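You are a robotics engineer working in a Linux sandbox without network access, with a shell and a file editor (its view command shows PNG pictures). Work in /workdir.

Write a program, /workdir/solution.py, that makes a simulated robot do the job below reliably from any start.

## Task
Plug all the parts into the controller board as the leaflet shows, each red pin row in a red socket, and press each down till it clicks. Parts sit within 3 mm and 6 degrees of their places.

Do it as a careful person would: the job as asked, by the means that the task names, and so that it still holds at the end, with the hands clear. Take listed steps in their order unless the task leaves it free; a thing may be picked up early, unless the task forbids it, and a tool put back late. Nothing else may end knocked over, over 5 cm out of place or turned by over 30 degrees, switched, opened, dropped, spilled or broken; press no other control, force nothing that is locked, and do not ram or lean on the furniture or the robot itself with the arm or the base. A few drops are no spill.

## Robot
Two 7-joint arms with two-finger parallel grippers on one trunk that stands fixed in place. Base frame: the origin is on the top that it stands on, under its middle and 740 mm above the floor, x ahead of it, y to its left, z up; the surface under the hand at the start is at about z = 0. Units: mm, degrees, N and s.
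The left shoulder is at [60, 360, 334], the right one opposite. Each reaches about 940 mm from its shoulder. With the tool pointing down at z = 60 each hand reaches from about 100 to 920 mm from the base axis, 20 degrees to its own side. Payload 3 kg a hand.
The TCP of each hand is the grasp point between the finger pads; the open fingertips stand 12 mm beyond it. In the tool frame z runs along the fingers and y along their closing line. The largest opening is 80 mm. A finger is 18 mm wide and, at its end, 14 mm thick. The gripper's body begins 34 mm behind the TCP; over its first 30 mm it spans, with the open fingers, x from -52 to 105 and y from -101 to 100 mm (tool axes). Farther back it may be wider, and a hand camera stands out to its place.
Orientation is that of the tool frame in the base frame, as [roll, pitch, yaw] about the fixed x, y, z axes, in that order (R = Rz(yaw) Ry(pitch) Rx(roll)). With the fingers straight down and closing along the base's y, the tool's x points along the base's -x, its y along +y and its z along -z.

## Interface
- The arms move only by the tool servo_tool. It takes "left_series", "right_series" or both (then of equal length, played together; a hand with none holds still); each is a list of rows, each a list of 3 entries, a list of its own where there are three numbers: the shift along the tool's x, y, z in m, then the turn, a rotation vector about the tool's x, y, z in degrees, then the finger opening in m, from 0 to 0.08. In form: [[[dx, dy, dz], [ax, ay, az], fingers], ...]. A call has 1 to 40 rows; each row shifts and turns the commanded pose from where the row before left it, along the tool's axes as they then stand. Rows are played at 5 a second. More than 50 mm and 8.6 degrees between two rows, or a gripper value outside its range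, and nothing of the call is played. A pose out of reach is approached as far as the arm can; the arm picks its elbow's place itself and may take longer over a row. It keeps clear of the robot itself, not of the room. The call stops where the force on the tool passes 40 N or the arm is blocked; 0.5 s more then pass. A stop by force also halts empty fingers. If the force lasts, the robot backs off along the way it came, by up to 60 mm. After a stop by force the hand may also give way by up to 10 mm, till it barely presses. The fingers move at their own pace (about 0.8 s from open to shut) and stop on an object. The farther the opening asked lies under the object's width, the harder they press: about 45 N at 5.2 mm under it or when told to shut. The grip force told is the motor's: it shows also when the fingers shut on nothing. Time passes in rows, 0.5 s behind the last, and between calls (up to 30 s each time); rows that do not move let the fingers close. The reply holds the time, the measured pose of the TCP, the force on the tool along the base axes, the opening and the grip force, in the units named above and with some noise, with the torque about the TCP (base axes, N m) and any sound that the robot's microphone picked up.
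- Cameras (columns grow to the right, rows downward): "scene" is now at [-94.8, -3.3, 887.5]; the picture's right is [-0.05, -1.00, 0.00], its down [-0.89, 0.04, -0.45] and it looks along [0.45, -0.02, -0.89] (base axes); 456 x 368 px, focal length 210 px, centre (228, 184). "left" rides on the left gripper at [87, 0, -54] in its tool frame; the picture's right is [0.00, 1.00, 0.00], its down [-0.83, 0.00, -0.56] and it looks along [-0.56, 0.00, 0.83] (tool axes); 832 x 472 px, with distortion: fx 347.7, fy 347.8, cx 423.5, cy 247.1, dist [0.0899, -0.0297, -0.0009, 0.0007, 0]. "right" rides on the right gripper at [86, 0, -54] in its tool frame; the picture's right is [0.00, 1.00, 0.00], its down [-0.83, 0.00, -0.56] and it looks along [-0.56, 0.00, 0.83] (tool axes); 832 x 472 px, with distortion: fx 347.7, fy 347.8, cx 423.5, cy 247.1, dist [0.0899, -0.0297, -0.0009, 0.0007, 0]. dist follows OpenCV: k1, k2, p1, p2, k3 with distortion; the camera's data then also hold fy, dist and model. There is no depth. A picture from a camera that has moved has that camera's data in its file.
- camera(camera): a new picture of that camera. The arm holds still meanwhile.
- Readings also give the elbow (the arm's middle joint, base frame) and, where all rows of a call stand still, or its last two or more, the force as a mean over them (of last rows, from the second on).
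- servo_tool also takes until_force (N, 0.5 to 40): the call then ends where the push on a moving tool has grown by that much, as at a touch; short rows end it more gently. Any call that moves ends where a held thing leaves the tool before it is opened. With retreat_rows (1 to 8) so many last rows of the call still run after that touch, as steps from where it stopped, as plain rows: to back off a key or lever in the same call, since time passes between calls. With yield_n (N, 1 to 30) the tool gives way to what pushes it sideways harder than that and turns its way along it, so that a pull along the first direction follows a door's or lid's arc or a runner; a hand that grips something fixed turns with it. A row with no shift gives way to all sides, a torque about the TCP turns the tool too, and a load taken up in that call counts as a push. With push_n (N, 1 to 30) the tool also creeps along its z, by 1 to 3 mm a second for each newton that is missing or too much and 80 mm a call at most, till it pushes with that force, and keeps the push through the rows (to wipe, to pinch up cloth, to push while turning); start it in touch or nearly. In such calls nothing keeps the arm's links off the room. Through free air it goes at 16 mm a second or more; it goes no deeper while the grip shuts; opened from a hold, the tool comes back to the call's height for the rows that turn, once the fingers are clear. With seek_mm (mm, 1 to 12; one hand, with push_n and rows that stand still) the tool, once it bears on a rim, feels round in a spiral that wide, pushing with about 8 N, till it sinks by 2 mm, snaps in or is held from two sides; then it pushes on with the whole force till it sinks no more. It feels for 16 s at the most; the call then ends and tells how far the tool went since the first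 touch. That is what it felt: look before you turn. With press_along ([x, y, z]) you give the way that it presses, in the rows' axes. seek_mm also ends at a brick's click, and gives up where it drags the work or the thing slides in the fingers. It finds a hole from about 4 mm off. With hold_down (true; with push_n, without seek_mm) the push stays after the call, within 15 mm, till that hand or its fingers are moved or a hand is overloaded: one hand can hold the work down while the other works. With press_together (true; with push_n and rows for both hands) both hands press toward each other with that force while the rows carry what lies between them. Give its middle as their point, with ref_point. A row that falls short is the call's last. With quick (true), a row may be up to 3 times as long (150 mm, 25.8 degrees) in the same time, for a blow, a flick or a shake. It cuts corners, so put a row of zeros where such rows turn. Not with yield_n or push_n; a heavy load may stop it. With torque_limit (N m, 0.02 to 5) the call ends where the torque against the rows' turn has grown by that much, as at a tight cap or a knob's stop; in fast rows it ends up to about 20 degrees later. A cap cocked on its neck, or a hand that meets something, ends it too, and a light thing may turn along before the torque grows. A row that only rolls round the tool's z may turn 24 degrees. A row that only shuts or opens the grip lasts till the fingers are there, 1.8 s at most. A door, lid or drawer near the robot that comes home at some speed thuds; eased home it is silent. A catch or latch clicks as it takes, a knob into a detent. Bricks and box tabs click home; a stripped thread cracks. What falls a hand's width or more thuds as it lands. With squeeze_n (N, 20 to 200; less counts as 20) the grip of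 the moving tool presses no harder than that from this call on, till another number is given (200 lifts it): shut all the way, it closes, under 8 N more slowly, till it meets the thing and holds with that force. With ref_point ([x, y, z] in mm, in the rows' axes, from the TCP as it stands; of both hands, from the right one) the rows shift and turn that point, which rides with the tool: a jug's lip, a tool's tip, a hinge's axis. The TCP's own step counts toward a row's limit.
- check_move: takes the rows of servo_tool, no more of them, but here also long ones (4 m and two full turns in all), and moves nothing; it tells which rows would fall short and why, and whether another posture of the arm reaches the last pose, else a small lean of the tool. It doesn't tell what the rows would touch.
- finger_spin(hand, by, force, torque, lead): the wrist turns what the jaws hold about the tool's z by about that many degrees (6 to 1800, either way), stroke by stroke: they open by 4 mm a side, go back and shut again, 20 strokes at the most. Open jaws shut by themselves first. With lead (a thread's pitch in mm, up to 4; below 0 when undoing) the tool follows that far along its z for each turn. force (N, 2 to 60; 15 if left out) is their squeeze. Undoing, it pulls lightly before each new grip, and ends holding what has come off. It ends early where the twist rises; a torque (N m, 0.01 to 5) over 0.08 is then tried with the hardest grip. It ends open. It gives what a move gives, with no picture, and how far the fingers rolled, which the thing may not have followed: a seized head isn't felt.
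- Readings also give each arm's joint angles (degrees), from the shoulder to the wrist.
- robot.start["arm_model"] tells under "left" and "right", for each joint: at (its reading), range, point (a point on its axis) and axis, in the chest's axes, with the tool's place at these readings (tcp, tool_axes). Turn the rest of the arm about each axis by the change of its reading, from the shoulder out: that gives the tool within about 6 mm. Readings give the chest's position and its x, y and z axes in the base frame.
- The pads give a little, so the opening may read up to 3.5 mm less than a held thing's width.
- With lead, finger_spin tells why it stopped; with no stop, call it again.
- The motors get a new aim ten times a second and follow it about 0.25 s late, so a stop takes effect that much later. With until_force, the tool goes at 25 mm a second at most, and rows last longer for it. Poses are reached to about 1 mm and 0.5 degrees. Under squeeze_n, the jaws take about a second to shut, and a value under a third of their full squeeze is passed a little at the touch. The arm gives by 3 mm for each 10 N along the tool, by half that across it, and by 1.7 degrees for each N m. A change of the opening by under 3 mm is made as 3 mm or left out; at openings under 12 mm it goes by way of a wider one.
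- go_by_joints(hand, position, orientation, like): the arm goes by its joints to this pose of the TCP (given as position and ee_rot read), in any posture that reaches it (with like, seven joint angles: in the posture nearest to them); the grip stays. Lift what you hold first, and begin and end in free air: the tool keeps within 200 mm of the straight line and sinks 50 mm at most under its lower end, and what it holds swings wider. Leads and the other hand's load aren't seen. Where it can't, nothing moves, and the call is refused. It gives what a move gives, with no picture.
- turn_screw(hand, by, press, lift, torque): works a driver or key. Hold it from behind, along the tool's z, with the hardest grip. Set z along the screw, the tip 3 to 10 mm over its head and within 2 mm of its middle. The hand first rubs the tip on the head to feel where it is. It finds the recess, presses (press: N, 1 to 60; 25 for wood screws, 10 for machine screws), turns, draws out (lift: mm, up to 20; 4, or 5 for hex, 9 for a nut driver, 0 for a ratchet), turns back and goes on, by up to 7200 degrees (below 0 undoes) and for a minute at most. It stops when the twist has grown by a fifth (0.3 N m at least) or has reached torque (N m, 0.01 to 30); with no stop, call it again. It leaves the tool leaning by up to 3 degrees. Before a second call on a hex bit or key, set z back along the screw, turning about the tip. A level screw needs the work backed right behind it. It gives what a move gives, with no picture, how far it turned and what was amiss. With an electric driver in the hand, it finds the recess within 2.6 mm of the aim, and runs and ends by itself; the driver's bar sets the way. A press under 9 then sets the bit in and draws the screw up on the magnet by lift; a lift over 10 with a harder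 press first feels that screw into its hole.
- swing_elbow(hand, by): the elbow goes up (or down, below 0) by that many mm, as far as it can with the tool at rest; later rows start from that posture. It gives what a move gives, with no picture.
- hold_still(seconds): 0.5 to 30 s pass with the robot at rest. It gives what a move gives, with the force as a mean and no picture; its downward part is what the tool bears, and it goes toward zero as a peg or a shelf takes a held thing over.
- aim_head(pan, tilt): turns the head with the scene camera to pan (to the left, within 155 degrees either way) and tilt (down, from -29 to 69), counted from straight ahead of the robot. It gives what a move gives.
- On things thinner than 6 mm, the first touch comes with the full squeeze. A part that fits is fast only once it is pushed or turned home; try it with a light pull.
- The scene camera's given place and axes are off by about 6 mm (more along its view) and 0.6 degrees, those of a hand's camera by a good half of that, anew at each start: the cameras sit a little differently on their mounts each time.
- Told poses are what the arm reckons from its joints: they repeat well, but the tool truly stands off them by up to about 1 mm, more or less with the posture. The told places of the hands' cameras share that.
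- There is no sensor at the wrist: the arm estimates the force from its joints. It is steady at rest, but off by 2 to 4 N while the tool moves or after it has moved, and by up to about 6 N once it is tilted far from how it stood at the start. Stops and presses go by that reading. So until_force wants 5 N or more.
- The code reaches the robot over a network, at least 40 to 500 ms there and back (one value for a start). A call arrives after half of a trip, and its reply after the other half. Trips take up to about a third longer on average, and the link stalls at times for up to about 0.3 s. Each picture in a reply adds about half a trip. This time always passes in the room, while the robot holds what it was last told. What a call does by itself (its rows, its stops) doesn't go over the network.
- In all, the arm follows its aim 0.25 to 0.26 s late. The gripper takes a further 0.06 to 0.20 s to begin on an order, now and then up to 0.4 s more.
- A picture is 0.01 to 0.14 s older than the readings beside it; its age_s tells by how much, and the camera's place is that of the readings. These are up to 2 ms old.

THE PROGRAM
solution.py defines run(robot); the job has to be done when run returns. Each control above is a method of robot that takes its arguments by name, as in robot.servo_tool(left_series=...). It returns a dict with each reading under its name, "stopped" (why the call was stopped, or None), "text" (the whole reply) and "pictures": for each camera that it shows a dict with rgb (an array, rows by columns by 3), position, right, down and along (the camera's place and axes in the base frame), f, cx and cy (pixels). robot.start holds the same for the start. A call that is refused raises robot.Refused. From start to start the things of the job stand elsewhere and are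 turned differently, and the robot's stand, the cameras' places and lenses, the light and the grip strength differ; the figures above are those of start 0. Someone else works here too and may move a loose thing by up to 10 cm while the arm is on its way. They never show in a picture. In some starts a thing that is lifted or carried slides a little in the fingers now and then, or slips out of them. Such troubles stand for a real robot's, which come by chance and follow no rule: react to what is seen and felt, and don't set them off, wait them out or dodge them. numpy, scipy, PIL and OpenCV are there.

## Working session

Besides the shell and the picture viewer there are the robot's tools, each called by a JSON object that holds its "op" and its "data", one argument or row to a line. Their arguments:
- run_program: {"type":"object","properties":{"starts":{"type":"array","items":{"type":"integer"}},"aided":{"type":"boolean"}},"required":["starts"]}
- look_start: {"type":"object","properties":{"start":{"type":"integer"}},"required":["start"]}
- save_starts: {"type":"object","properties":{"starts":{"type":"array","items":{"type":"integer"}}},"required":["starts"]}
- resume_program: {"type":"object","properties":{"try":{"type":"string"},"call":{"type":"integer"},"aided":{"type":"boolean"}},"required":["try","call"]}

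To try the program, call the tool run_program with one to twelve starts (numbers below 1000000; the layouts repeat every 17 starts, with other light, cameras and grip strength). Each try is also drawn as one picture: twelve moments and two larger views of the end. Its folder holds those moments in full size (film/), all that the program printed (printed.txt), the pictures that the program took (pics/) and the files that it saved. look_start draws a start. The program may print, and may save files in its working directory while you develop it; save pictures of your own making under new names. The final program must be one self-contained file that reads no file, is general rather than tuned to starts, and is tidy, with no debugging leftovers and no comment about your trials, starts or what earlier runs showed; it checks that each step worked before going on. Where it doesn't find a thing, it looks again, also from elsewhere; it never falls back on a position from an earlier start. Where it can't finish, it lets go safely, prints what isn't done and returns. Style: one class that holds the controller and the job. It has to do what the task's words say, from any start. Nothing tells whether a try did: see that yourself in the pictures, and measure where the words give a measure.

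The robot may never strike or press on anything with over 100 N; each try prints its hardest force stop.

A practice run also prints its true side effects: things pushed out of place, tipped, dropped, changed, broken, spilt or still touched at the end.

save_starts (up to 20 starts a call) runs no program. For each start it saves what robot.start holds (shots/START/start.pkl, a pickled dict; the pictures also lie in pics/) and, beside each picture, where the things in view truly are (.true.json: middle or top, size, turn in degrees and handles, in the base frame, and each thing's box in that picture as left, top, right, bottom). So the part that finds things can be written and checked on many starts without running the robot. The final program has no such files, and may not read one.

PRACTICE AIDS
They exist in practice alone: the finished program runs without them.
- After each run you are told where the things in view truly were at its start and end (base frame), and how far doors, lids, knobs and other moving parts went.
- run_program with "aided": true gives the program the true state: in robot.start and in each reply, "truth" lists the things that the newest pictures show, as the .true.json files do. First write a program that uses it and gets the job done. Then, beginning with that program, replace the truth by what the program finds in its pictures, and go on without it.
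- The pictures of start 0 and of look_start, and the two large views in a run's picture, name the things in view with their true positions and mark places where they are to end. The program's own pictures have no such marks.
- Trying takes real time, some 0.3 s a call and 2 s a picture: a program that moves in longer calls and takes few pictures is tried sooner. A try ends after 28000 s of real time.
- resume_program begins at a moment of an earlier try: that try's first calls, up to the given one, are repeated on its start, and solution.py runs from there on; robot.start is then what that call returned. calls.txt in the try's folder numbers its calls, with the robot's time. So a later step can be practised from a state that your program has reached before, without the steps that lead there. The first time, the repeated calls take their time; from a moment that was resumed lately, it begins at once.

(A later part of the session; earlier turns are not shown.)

View /workdir/pics/t.png

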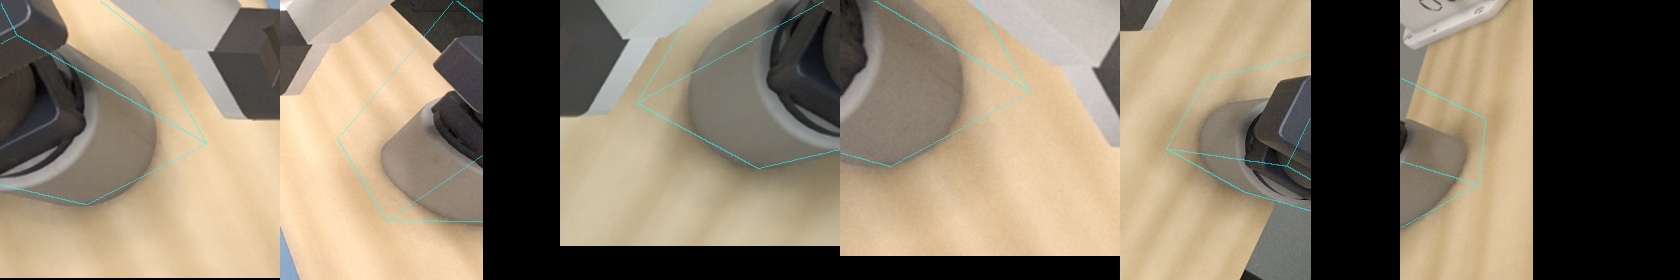

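```bash
cd /workdir && ls && wc -l src/*.py *.py
```

```text
base.py
bp.pkl
bp2.pkl
build.py
cache
cal.pkl
col.pkl
col.py
col2.py
dev.py
e1.py
e2.py
e3.py
e4.py
e5.py
fb.log
fb.py
ff.py
fit.py
fp.pkl
fp.py
he.pkl
he.py
kin.py
m1.py
mkcache.py
mock
mock.py
mont.py
old_c.py
old_d.py
pics
pp.pkl
rp.py
runs
seed.pkl
seed.py
sh.py
shapes0.py
shots
solution.py
src
start0
t1.py
t2.py
t3.log
t3.pkl
t3.py
t4.py
t5.py
t6.log
t6.py
t7.py
t8.py
util.py
v1.py
    22 src/a_head.py
   250 src/b_geom.py
   192 src/c_colours.py
   376 src/d_vision.py
   208 src/f_motion.py
   156 src/g_look.py
    66 src/h_stock.py
    44 base.py
     7 build.py
    28 col.py
    20 col2.py
    47 dev.py
    34 e1.py
    53 e2.py
    87 e3.py
    75 e4.py
     3 e5.py
    10 fb.py
    21 ff.py
    43 fit.py
    19 fp.py
    28 he.py
    39 kin.py
     5 m1.py
    23 mkcache.py
   117 mock.py
     7 mont.py
    49 old_c.py
   302 old_d.py
    58 rp.py
    15 seed.py
    10 sh.py
    75 shapes0.py
  1332 solution.py
    10 t1.py
    12 t2.py
    18 t3.py
    16 t4.py
    12 t5.py
    17 t6.py
     7 t7.py
     7 t8.py
    62 util.py
     7 v1.py
  3989 total
```

```bash
cd /workdir && cat src/a_head.py src/b_geom.py src/c_colours.py
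```

```text
"""Plugs the parts of a controller kit into its board, in the order of the leaflet.

The hand cameras find the board and the parts by drawing box models of them into the pictures.
Each part is picked up as it lies, passed to the other hand if it has to be turned, lined up with
its socket by sight and pressed down until it clicks. Lengths are in mm and angles in degrees.
"""
from functools import cache

import cv2
import numpy as np
from scipy.ndimage import gaussian_filter
from scipy.optimize import least_squares
from scipy.sparse.csgraph import dijkstra
from scipy.spatial import ConvexHull
from scipy.spatial.transform import Rotation


class Record:
    """A bundle of named values."""

    def __init__(self, **values):
        vars(self).update(values)
# ---------------------------------------------------------------------------------------------
# Geometry. Poses are 4 x 4 matrices in mm. A box is a 5 x 3 array: its axes, middle, half sizes.
# ---------------------------------------------------------------------------------------------
UP = np.array([0, 0, 1.0])


def unit(v):
    return v / np.maximum(np.linalg.norm(v, axis=-1, keepdims=True), 1e-9)


def turn(axis, degrees):
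    """Rotation matrices about 'x', 'y', 'z' or a vector, for any array of angles."""
    axis = np.eye(3)["xyz".index(axis)] if isinstance(axis, str) else unit(np.asarray(axis, float))
    a = np.radians(degrees)[..., None, None]
    k = np.cross(np.eye(3), axis)
    return np.eye(3) + np.sin(a) * k + (1 - np.cos(a)) * (k @ k)


def pose(rot=np.eye(3), at=(0, 0, 0)):
    rot, at = np.asarray(rot, float), np.asarray(at, float)
    out = np.zeros(np.broadcast_shapes(rot.shape[:-2], at.shape[:-1]) + (4, 4))
    out[..., :3, :3], out[..., :3, 3], out[..., 3, 3] = rot, at, 1
    return out


def shift(x=0.0, y=0.0, z=0.0):
    return pose(at=np.stack(np.broadcast_arrays(x, y, z), -1))


def inverse(T):
    return np.linalg.inv(T)


def carry(T, points):
    return np.asarray(points, float) @ np.swapaxes(T[..., :3, :3], -1, -2) + (
        T[:3, 3] if T.ndim == 2 else T[..., None, :3, 3])


def twist(six):
    """The pose made of a shift and a rotation vector (radians)."""
    six = np.asarray(six, float)
    return pose(Rotation.from_rotvec(six[..., 3:]).as_matrix(), six[..., :3])


def untwist(T):
    return np.concatenate([T[..., :3, 3], Rotation.from_matrix(T[..., :3, :3]).as_rotvec()], -1)


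def upright(T):
    """The upright pose nearest to T."""
    return pose(turn("z", np.degrees(np.arctan2(T[1, 0], T[0, 0]))), T[:3, 3])


def apart(A, B):
    """Distance (mm) and angle (degrees) between poses."""
    trace = (A[..., :3, :3] * B[..., :3, :3]).sum((-1, -2))
    return (np.linalg.norm(A[..., :3, 3] - B[..., :3, 3], axis=-1),
            np.degrees(np.arccos(np.clip((trace - 1) / 2, -1, 1))))


def angle(a, b):
    return np.degrees(np.arccos(np.clip((unit(a) * unit(b)).sum(-1), -1, 1)))


def angle_about(axis, a, b):
    return np.degrees(np.arctan2((np.cross(a, b) * axis).sum(-1), (a * b).sum(-1)))


def grid(*axes):
    return np.stack(np.meshgrid(*axes, indexing="ij"), -1).reshape(-1, len(axes)).astype(float)


def sphere_points(n):
    z = 1 - (2 * np.arange(n) + 1) / n
    a = np.arange(n) * np.pi * (3 - 5 ** 0.5)
    return np.stack([np.sqrt(1 - z * z) * np.cos(a), np.sqrt(1 - z * z) * np.sin(a), z], -1)


def facing(directions):
    """Rotations whose z axes are the given directions."""
    z = unit(directions)
    x = unit(np.cross(np.where(np.abs(z[..., 1:2]) < 0.9, [0, 1.0, 0], [1.0, 0, 0]), z))
    return np.stack([x, np.cross(z, x), z], -1)


def box(middle, size, rot=np.eye(3)):
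    return np.vstack([rot.T, middle, np.divide(size, 2)])


def placed(T, boxes):
    """Boxes (n, 5, 3) carried by poses (..., 4, 4)."""
    out = boxes[..., :4, :] @ np.swapaxes(T[..., None, :3, :3], -1, -2)
    out[..., 3, :] += T[..., None, :3, 3]
    return np.concatenate([out, np.broadcast_to(boxes[..., 4:, :], out.shape[:-2] + (1, 3))], -2)


def corners(boxes):
    signs = grid((-1, 1), (-1, 1), (-1, 1))
    return boxes[..., 3:4, :] + (signs * boxes[..., 4:, :]) @ boxes[..., :3, :]


def point_gaps(points, boxes):
    """Signed distance from points (..., p, 3) to boxes (..., n, 5, 3): (..., p, n)."""
    offset = points[..., None, :, :] - boxes[..., 3:4, :]
    d = np.abs(offset @ np.swapaxes(boxes[..., :3, :], -1, -2)) - boxes[..., 4:, :]
    return np.swapaxes(np.linalg.norm(np.maximum(d, 0), axis=-1) + np.minimum(d.max(-1), 0), -1, -2)


def box_gaps(A, B, far=30.0):
    """For each box of A (..., m, 5, 3) its gap to the nearest of B (..., n, 5, 3), up to `far`."""
    near = point_gaps(A[..., 3, :], B) - np.linalg.norm(A[..., 4, :], axis=-1)[..., None] < far
    out = np.full(near.shape, far)
    a = np.broadcast_to(A[..., :, None, :, :], near.shape + (5, 3))[near]
    b = np.broadcast_to(B[..., None, :, :, :], near.shape + (5, 3))[near]
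    R = a[:, :3] @ np.swapaxes(b[:, :3], 1, 2)
    t, ha, hb, S = np.einsum("nij,nj->ni", a[:, :3], b[:, 3] - a[:, 3]), a[:, 4], b[:, 4], np.abs(R)
    gap = np.maximum((np.abs(t) - ha - np.einsum("nij,nj->ni", S, hb)).max(1),
                     (np.abs(np.einsum("nij,ni->nj", R, t)) - hb - np.einsum("nij,ni->nj", S, ha)).max(1))
    close = gap < far
    R, t, ha, hb, S = R[close], t[close, :, None], ha[close, :, None], hb[close, None], S[close]
    i, j = [1, 2, 0], [2, 0, 1]
    edge = (np.abs(t[:, j] * R[:, i] - t[:, i] * R[:, j]) - ha[:, i] * S[:, j] - ha[:, j] * S[:, i]
            - hb[:, :, i] * S[:, :, j] - hb[:, :, j] * S[:, :, i])
    edge = np.where(S < 0.999, edge / np.sqrt(np.maximum(1 - R * R, 1e-6)), -np.inf)
    gap[close] = np.maximum(gap[close], edge.max((1, 2), initial=-np.inf))
    out[near] = np.minimum(gap, far)
    return out.min(-1, initial=far)


def first_hit(origins, rays, boxes):
    """How far along each ray (..., 3) the first box lies, in lengths of the ray, and which it is."""
    o = np.einsum("nij,...nj->...ni", boxes[:, :3], origins[..., None, :] - boxes[:, 3])
    d = np.einsum("nij,...j->...ni", boxes[:, :3], rays) + 1e-9
    t1, t2 = (-boxes[:, 4] - o) / d, (boxes[:, 4] - o) / d
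    enter, leave = np.minimum(t1, t2).max(-1), np.maximum(t1, t2).min(-1)
    t = np.where((enter < leave) & (leave > 0), enter, np.inf)
    return t.min(-1), t.argmin(-1)


# ---------------------------------------------------------------------------------------------
# The arms and hands
# ---------------------------------------------------------------------------------------------
DOWN = np.diag([-1.0, 1.0, -1.0])
LOOKING_DOWN = np.array([[0, 1.0, 0], [1, 0, 0], [0, 0, -1]])
TIP = 12.0
PALM = np.array([box((0, 0, -52), (42, 208, 36)), box((0, 0, -90), (52, 208, 42)),
                 box((-40, 0, -60), (24, 32, 36)), box((90, 0, -63), (28, 26, 26), turn("y", -34)),
                 box((52, 0, -81), (62, 10, 12), turn("y", -22)), box((0, 55, -133), (50, 76, 40))])
FINGER = np.array([box((0, 7, 3.3), (18, 14, 17.4)), box((0, 16, -13), (20, 8, 22), turn("x", 28)),
                   box((0, 19, -28), (22, 15, 13))])
PAD_COVERS = np.array([box((0, 17.5, -14), (21, 14, 20), turn("x", 28)), box((0, 0, 2), (17, 5, 13))])


def hand_boxes(opening):
    """The two pads, the four finger shanks and the hand's body, in the tool frame."""
    side = shift(y=np.asarray(opening, float) / 2)
    one, other = placed(side, FINGER), placed(pose(turn("z", 180)) @ side, FINGER)
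    palm = np.broadcast_to(PALM, one.shape[:-3] + PALM.shape)
    return np.concatenate([one[..., :1, :, :], other[..., :1, :, :], one[..., 1:, :, :],
                           other[..., 1:, :, :], palm], -3)


def read_arm(start, hand):
    """Link lengths and joint senses of an arm whose joints turn about z, y, z, y, z, y, z."""
    model = start["arm_model"][hand]
    p, axis, tool_z = np.array(model["point"]), np.array(model["axis"]), np.array(model["tool_axes"][2])
    along = np.array([axis[0, 2], 1, axis[2] @ (p[2] - p[1]), 1, axis[4] @ (p[4] - p[3]), 1, axis[6] @ tool_z])
    reach = np.array(model["tcp"]) - p[4]
    return Record(shoulder=p[0] + start["chest position"], sense=np.sign(along), range=np.array(model["range"]),
                  upper=np.linalg.norm(p[2] - p[1]), offset=np.linalg.norm(p[3] - p[2]),
                  fore=abs(axis[4] @ (p[4] - p[3])), wrist=np.linalg.norm(np.cross(reach, tool_z)),
                  tool=reach @ tool_z)


def arm_shape(arm, q):
    """For joint angles (n, 7): the tool's poses and the middles of the balls of ARM_RADII."""
    R, frames = np.eye(3), []
    for axis, a in zip("zyzyzyz", (q * arm.sense).T):
        R = R @ turn(axis, a)
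        frames.append(R)
    elbow = arm.shoulder + frames[2] @ [arm.offset, 0, arm.upper]
    wrist = elbow + frames[3] @ [-arm.offset, 0, arm.fore]
    neck = wrist + frames[5] @ [-arm.wrist, 0, 0]
    balls = ([arm.shoulder + frames[0] @ [0, y, 0] for y in (-65, 65)]
             + [arm.shoulder + frames[2] @ [0, 0, z] for z in (130, 220)]
             + [elbow + frames[3] @ [0, y, 0] for y in (-50, 50)]
             + [wrist + frames[4] @ p for p in ([0, 0, -270], [0, 0, -190], [0, 55, -100], [0, -55, -100],
                                                [0, 75, 0], [0, -75, 0], [0, 0, 0])]
             + [neck + R @ [0, 0, z] for z in (-20, 30, 70)])
    return pose(R, neck + R[..., 2] * arm.tool), np.stack(balls, -2)


ARM_RADII = np.array([65, 65, 65, 65, 62, 62, 62, 60, 45, 45, 55, 55, 60, 52, 50, 50.0])


def solve_arm(arm, tools, steps=72):
    """All postures that reach the tool poses (n, 4, 4): joint angles and the index of the pose."""
    swing = np.arange(steps)[:, None] * 2 * np.pi / steps
    x, y, z7, at = (np.repeat(tools[:, None, :3, k], steps, 1) for k in range(4))
    out = np.cos(swing) * x + np.sin(swing) * y
    reach = at - arm.tool * z7 - arm.wrist * out - arm.shoulder
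    bend = np.radians(np.arange(arm.range[3, 1], 30, -1.0))
    ahead = arm.fore + arm.upper * np.cos(bend) + arm.offset * np.sin(bend)
    aside = arm.offset * (np.cos(bend) - 1) - arm.upper * np.sin(bend)
    spans, span = np.hypot(ahead, aside), np.linalg.norm(reach, axis=-1)
    bend, ahead, aside = (np.interp(span, spans, v)[..., None] for v in (bend, ahead, aside))
    m, n = (reach * out).sum(-1, keepdims=True), (reach * z7).sum(-1, keepdims=True)
    ok = (ahead < np.hypot(m, n))[..., 0] & (span > spans[0]) & (span < spans[-1])
    index = np.nonzero(ok)[0]
    y, z7, out, reach, bend, ahead, aside, m, n = (v[ok] for v in (y, z7, out, reach, bend, ahead, aside, m, n))
    left, found = np.array([0, 1.0, 0]), []
    for side in (1, -1):
        lean = np.arctan2(n, m) + side * np.arccos(ahead / np.hypot(m, n))
        z5 = np.cos(lean) * out + np.sin(lean) * z7
        x5 = (reach - ahead * z5) / aside
        z3 = np.cos(bend) * z5 - np.sin(bend) * x5
        for flip in (1, -1):
            axes = [left, UP, flip * unit(np.cross(UP, z3)), z3, np.cross(z5, x5), z5, np.cross(out, z7), z7, y]
            found.append(np.stack([angle_about(axes[k + 1], axes[k], axes[k + 2]) for k in range(7)], -1))
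    middle = arm.range.mean(1)
    q = (np.vstack(found) * arm.sense - middle + 180) % 360 - 180 + middle
    ok = ((q > arm.range[:, 0] + 3) & (q < arm.range[:, 1] - 3)).all(1)
    return q[ok], np.tile(index, 4)[ok]


def follow(arm, q, tool):
    """The posture in which the arm ends when its tool is led in a straight line to a pose."""
    start = arm_shape(arm, q[None])[0][0]
    way = untwist(inverse(start) @ tool)
    steps = int(max(np.linalg.norm(way[:3]) / 15, np.linalg.norm(way[3:]) / 0.08)) + 1
    scale, path = np.array([1, 1, 1, 300, 300, 300]), []
    for share in np.minimum(np.arange(1, steps + 3) / steps, 1):
        T = arm_shape(arm, q + np.vstack([np.zeros(7), 0.1 * np.eye(7)]))[0]
        errors = untwist(inverse(T[0]) @ np.concatenate([T[1:], (start @ twist(way * share))[None]])) * scale
        J = errors[:7].T / 0.1
        q = q + J.T @ np.linalg.solve(J @ J.T + 0.01 * np.eye(6), errors[7])
        q = np.clip(q, arm.range[:, 0] + 1, arm.range[:, 1] - 1)
        path.append(q)
    miss = apart(arm_shape(arm, q[None])[0][0], tool)
    return np.array(path) if miss[0] < 1 and miss[1] < 0.5 else None


def awkwardness(arm, q):
    """What a posture costs, in seconds of travel that are worth spending to avoid it."""
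    room = np.minimum(q - arm.range[:, 0], arm.range[:, 1] - q)
    margin = np.array([25, 25, 25, 14, 25, 22, 20])
    return (6 * (np.maximum(0, 1 - room / margin) ** 2).sum(-1) + (q[..., 2] / 55) ** 2
            + (q[..., 0] / 85) ** 4 + (q[..., 4] / 130) ** 2 + (np.maximum(0, 55 - q[..., 3]) / 15) ** 2)


# ---------------------------------------------------------------------------------------------
# Colours, and the things of the job as sets of coloured boxes
# ---------------------------------------------------------------------------------------------
# Red, green and blue in even light; gloss; spread of the shading and of the tint; share of side faces
COLOURS = dict(
    table=(190, 169, 134, 0.06, 0.08, 0.007, 0.05), mat=(92, 129, 168, 0.06, 0.08, 0.007, 0.07),
    foam=(207, 162, 171, 0.07, 0.08, 0.007, 0.07), pcb=(27, 104, 61, 0.26, 0.12, 0.024, 0.12),
    ply=(178, 165, 125, 0.17, 0.1, 0.01, 0.15), green=(75, 169, 100, 0.26, 0.15, 0.022, 0.33),
    red=(196, 47, 35, 0.29, 0.12, 0.065, 0.5), blue=(54, 124, 230, 0.28, 0.12, 0.018, 0.33),
    navy=(59, 96, 171, 0.34, 0.13, 0.018, 0.4), purple=(118, 82, 162, 0.29, 0.12, 0.025, 0.4),
    yellow=(222, 189, 53, 0.29, 0.14, 0.016, 0.2), gold=(172, 130, 73, 0.38, 0.15, 0.07, 0.35),
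    black=(54, 55, 55, 0.19, 0.2, 0.042, 0.25), slate=(121, 125, 129, 0.26, 0.13, 0.013, 0.4),
    metal=(172, 179, 185, 0.42, 0.24, 0.016, 0.25), white=(238, 236, 233, 0.25, 0.13, 0.01, 0.55))
COLOUR = {name: k for k, name in enumerate([*COLOURS, "any", "foreign"])}
ANY = COLOUR["any"]
PAINTS = np.array(list(COLOURS.values()), np.float32)[:, :3] / 255
TONE_BINS = (90, 72, 28)
TONE_STEP = np.array([0.03, 0.03, 0.15], np.float32)


def tone_bins(rgb):
    """Each pixel's cell in a table over two measures of tint and one of brightness."""
    grey = np.maximum(rgb.mean(-1, keepdims=True), 0)
    tint = rgb @ np.array([[0.7071, 0.4082], [-0.7071, 0.4082], [0, -0.8165]], np.float32) / (grey + 0.04)
    cells = (np.concatenate([tint + 1.2, np.log(grey + 0.02) + 3.6], -1) / TONE_STEP).astype(int)
    return np.ravel_multi_index(np.moveaxis(cells, -1, 0), TONE_BINS, mode="clip")


@cache
def likeness_table():
    """How likely each colour is to show each tone: with glare, in shade, or tinted by the ground."""
    random, count, rows = np.random.default_rng(0), 200000, []
    for paint, (*_, gloss, shading, stray, sides) in zip(PAINTS, COLOURS.values()):
        side, ground = random.random((count, 1)) < sides, PAINTS[random.integers(0, 4, count)]
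        tint = (ground / ground.mean(1, keepdims=True)) ** (side * random.random((count, 1)))
        light = np.exp(shading * random.laplace(size=(count, 1)) - side * random.random((count, 1))
                       + stray * random.laplace(size=(count, 3)))
        rgb = (paint ** 2.2 + gloss ** 2.2 * random.exponential(size=(count, 1)) ** 1.5) ** (1 / 2.2) * light * tint
        counts = np.bincount(tone_bins(rgb), minlength=np.prod(TONE_BINS)).reshape(TONE_BINS)
        rows.append(gaussian_filter(counts / (count * TONE_STEP.prod()), 0.5 + 8 * stray).ravel())
    return np.log(np.array(rows + [np.max(rows, 0) / 2, np.ones_like(rows[0])]) + 0.005).astype(np.float32)


def row(count, pitch=2.54):
    return (np.arange(count) - (count - 1) / 2) * pitch


def shaped(boxes, colour=ANY, group=None):
    points = corners(boxes).reshape(-1, 3)
    palette, tint = np.unique(np.broadcast_to(colour, len(boxes)), return_inverse=True)
    return Record(boxes=boxes, colour=palette[tint], palette=palette, tint=tint, glimpses={},
                  group=np.arange(len(boxes)) if group is None else group,
                  middle=(points.min(0) + points.max(0)) / 2, size=np.ptp(points, axis=0))


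def shape_of(*pieces):
    """Each piece: colour, (length, width) or a diameter, the x's and y's of its copies, bottom, top."""
    boxes, colour, group = [], [], []
    for k, (name, size, xs, ys, bottom, top) in enumerate(pieces):
        turns = np.arange(0, 180, 22.5 if size > 10 else 45) if np.isscalar(size) else [0]
        if np.isscalar(size):
            size = size * np.array([np.cos(np.pi / 2 / len(turns)), np.sin(np.pi / 2 / len(turns))])
        for x, y, a in grid(np.atleast_1d(xs), np.atleast_1d(ys), turns):
            boxes.append(box((x, y, (bottom + top) / 2), (*size, top - bottom), turn("z", a)))
            colour.append(COLOUR[name])
            group.append(k)
    return shaped(np.array(boxes), np.array(colour), np.array(group))


def blocks(*pieces):
    return shape_of(*[("any", *piece) for piece in pieces]).boxes


def joined(*shapes):
    """One shape made of (pose, shape) pairs."""
    first = np.cumsum([0] + [shape.group.max() + 1 for _, shape in shapes])
    return shaped(np.vstack([placed(T, shape.boxes) for T, shape in shapes]),
                  np.concatenate([shape.colour for _, shape in shapes]),
                  np.concatenate([shape.group + k for (_, shape), k in zip(shapes, first)]))


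def swollen(boxes, mm):
    return boxes + np.array([0, 0, 0, 0, mm])[:, None]


def pin_rows(count, red, black, pieces):
    """The pieces of a red and a black row with their middles at the given places, as pieces(...) makes them."""
    out = []
    for colour, (x, y) in (("red", red), ("black", black)):
        if red[1] == black[1]:
            out += pieces(colour, lambda across, more: (across, count * 2.54 + more), x, y, x, y + row(count))
        else:
            out += pieces(colour, lambda across, more: (count * 2.54 + more, across), x, y, x + row(count), y)
    return out


def header(colour, size, x, y, xs, ys):
    stripe = [("red", size(2.9, 0), x, y, 3.6, 4.35)] * (colour == "red")
    return [(colour, size(2.54, 0), x, y, 0, 2.6), ("gold", (0.8, 0.8), xs, ys, -5.8, 4.7), *stripe]


def socket_strip(colour, size, x, y, xs, ys):
    return [(colour, size(5.4, 2.8), x, y, PCB, SEAT), ("black", (2, 2), xs, ys, SEAT - 1, SEAT + 0.02)]


def socket_block(colour, inner, size, slot, xs, ys):
    return [(colour, size, xs, ys, PCB, SEAT - 0.1), (inner, slot, xs, ys, SEAT - 1, SEAT - 0.08)]


def finger_pads(opening):
    return shape_of(*[piece for side in (-1, 1) for piece in (
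        ("black", (18.2, 8.35), -0.2, side * (opening / 2 + 4.9), -5.45, 9.0),
        ("metal", (18.1, 5.1), -0.2, side * (opening / 2 + 11.65), -5.45, 9.3))])


def part_kind(name, symmetry, body, pins, *pieces):
    """A kind of part, about the middle of the face that comes to lie on its socket; pins point down."""
    return Record(name=name, shape=shape_of(*pieces), hull=blocks(*body, *pins), solid=len(blocks(*body)),
                  pins=-min([piece[3] for piece in pins], default=0.0), rests=None, grips=None,
                  twins=pose(turn("z", np.arange(0, 360, 360 / symmetry))))


def fuse_kind(colour):
    return part_kind(colour + " fuse", 2, [((4.4, 18.4), 0, 0, 0, 10.2), ((5.5, 19), 0, 0, 10.2, 12.4)],
                     [((0.8, 14.4), 0, 0, -6.5, 0)], (colour, (3.7, 18.2), 0, 0, 0, 10.2),
                     (colour, (5.1, 18.8), 0, 0, 10.2, 12.4), ("metal", (0.7, 5), 0, row(2, 9.2), -6.5, 0))


def plug_kind(name, poles):
    return part_kind(name, 2, [((5 * poles, 13), 0, 0, 0, 13.3)], [((5 * poles - 2, 5.8), 0, 0, -7, 0)],
                     ("green", (5 * poles - 0.1, 12.7), 0, 0, 0, 12.7), ("green", (5 * poles - 2, 5.6), 0, 0, -7, 0),
                     ("black", (3, 12.8), row(poles, 5), 0, 2.8, 6.8), ("metal", 3.6, row(poles, 5), 0, 12, 13.5))


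DRIVER = part_kind(
    "stepper driver", 1, [((15.3, 20.4), 0, 0, 0, 4.3), ((9.2, 12), 0, 0, 4.3, 16.2)],
    [((0.8, 18.6), row(2, 12.7), 0, -6, 0)],
    ("purple", (15.1, 20.4), 0, 0, 2.6, 4.2), *pin_rows(8, (-6.35, 0), (6.35, 0), header),
    ("metal", (9.4, 12), 0, 0, 4.7, 7.4), ("metal", (1.4, 12), row(4, 2.67), 0, 7.4, 16.2))
CARD = part_kind(
    "card reader", 1, [((26, 24), 0, 0, 2.5, 4.2), ((25.4, 20.4), 0, 0, 0, 2.5), ((16, 16), 0, 0, 4.2, 6.5)],
    [((0.8, 18.6), row(2, 22.86), 0, -6, 0)],
    ("yellow", (26, 23.9), 0, 0, 2.6, 4.2), *pin_rows(8, (-11.43, 0), (11.43, 0), header),
    ("metal", (15.9, 16), 0, 0, 4.2, 6.5), ("black", (11, 7), 0, -8, 4.5, 6.2))
PROCESSOR = part_kind(
    "processor", 1, [((44, 18), 0, 0, 2.5, 4.2), ((38.2, 17.8), 0, 0, 0, 2.5), ((41, 11), 1.4, 0, 4.2, 7.5)],
    [((36.4, 0.8), 0, row(2, 15.24), -6, 0)],
    ("navy", (44.1, 17.9), 0, 0, 2.6, 4.2), *pin_rows(15, (0, 7.62), (0, -7.62), header),
    ("metal", (18, 11), -10, 0, 4.2, 7.3), ("black", (6.4, 6.4), 4.9, 0, 4.2, 5.1),
    ("metal", (9, 7.8), 17.3, 0, 4.2, 7.5))
DISPLAY = part_kind(
    "display", 1, [((80, 36), 0, 0, 2.5, 4.2), ((66.4, 26), 0, 0, 4.2, 11.6)],
    [((2.6, 20.4), row(2, 74), 0, 0, 2.5), ((0.8, 18.6), row(2, 74), 0, -6, 0)],
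    ("pcb", (79.9, 36), 0, 0, 2.6, 4.2), *pin_rows(8, (-37, 0), (37, 0), header),
    ("black", (66.3, 25.8), 0, 0, 4.2, 11.55), ("blue", (58.8, 16.2), 0, 0, 10.6, 11.6))
RELAY = part_kind(
    "relay", 2, [((26, 26), 0, 0, 0, 25)], [((0.8, 17.2), row(2, 16), 0, -7, 0)],
    ("slate", (25.6, 25.6), 0, 0, 0, 25.1), ("metal", (0.8, 5.2), row(2, 16), row(2, 11.8), -7.2, 0),
    ("metal", (17.2, 2.6), 0, 0, 24, 25.12))
RED_FUSE, BLUE_FUSE = fuse_kind("red"), fuse_kind("blue")
SHORT_PLUG, LONG_PLUG = plug_kind("short terminal plug", 3), plug_kind("long terminal plug", 6)
KNOB = part_kind("knob", 12, [((19.4, 19.4), 0, 0, 0, 16)], [],
                 ("white", 19.4, 0, 0, 0, 16.1), ("black", 6.5, 0, 0, -0.02, 1))
KINDS = (DISPLAY, RELAY, CARD, PROCESSOR, LONG_PLUG, SHORT_PLUG, DRIVER, KNOB, RED_FUSE, BLUE_FUSE)

# Heights over the table, and the places on the board in the order of the leaflet's steps
MAT, FOAM, PCB, SEAT, SHAFT = 10.0, 19.0, 23.6, 32.0, 43.4
STEPS = [*[(DRIVER, x, 44) for x in (-80, -45, -10, 25)], (CARD, -14, 5), (PROCESSOR, -68, 5), (DISPLAY, -50, -39),
         (RELAY, 76, 44), (BLUE_FUSE, 50, 5), (RED_FUSE, 22, 5), (SHORT_PLUG, 84, 5), (SHORT_PLUG, 84, -42),
         (LONG_PLUG, 48, -42), (KNOB, 10, -42)]
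BOARD = shape_of(
    ("ply", (220, 148), 0, 0, MAT, 16.2), ("pcb", (204, 132), 0, 0, PCB - 1.6, PCB),
    *[piece for x, y, half in [*[(x, y, 6.35) for _, x, y in STEPS[:4]], (-14, 5, 11.43), (-50, -39, 37)]
      for piece in pin_rows(8, (x - half, y), (x + half, y), socket_strip)],
    *pin_rows(15, (-68, 12.62), (-68, -2.62), socket_strip),
    *socket_block("black", "black", (6.9, 22.8), (3.5, 19.8), 76 + row(2, 16), 44),
    *socket_block("red", "black", (7.5, 20.8), (2.8, 16.5), 22, 5),
    *socket_block("blue", "black", (7.5, 20.8), (2.8, 16.5), 50, 5),
    *socket_block("green", "pcb", (19.4, 12.2), (14.8, 7.6), 84, (5, -42)),
    *socket_block("green", "pcb", (34.6, 12.2), (30, 7.6), 48, -42),
    ("metal", (11.7, 11.7), 10, -42, PCB, 31.6), ("metal", 5.9, 10, -42, 31.6, SHAFT))
BOARD_HULL = np.vstack([blocks(((204, 132), 0, 0, MAT, PCB)), BOARD.boxes[BOARD.boxes[:, 4, 2] > 3]])
TRAY = shape_of(("mat", (610, 250), 0, 0, 0, MAT), ("foam", (137, 220), row(2, 445), 0, MAT, FOAM),
                ("metal", (132, 5), 0, row(2, 157), MAT, 16), ("metal", (5, 90), row(2, 229), 0, MAT, 16))
TABLE = shape_of(("table", (4000, 4000), 0, 0, -400, 0))
LEAFLET = joined((pose(turn("x", -27)), shape_of(("white", (420, 4), 0, 2, 0, 297))))
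LEAFLET_FOOT = joined((pose(turn("x", -27)), shape_of(("foreign", (420, 1), 0, 0.5, 0, 40))),
                      (np.eye(4), shape_of(("table", (470, 22), 0, -11, -1, 0),
                                           ("table", (25, 18), row(2, 445), 9, -1, 0))))
NOTHING = shape_of(("any", (1, 1), 0, 0, -2001, -2000))
UNKNOWN_ROOM = blocks(((4000, 4000), 0, 0, -400, 290))
FENCES = blocks(((3000, 100), 0, 550, 0, 1200), ((100, 3000), -840, 0, 0, 1200))
```

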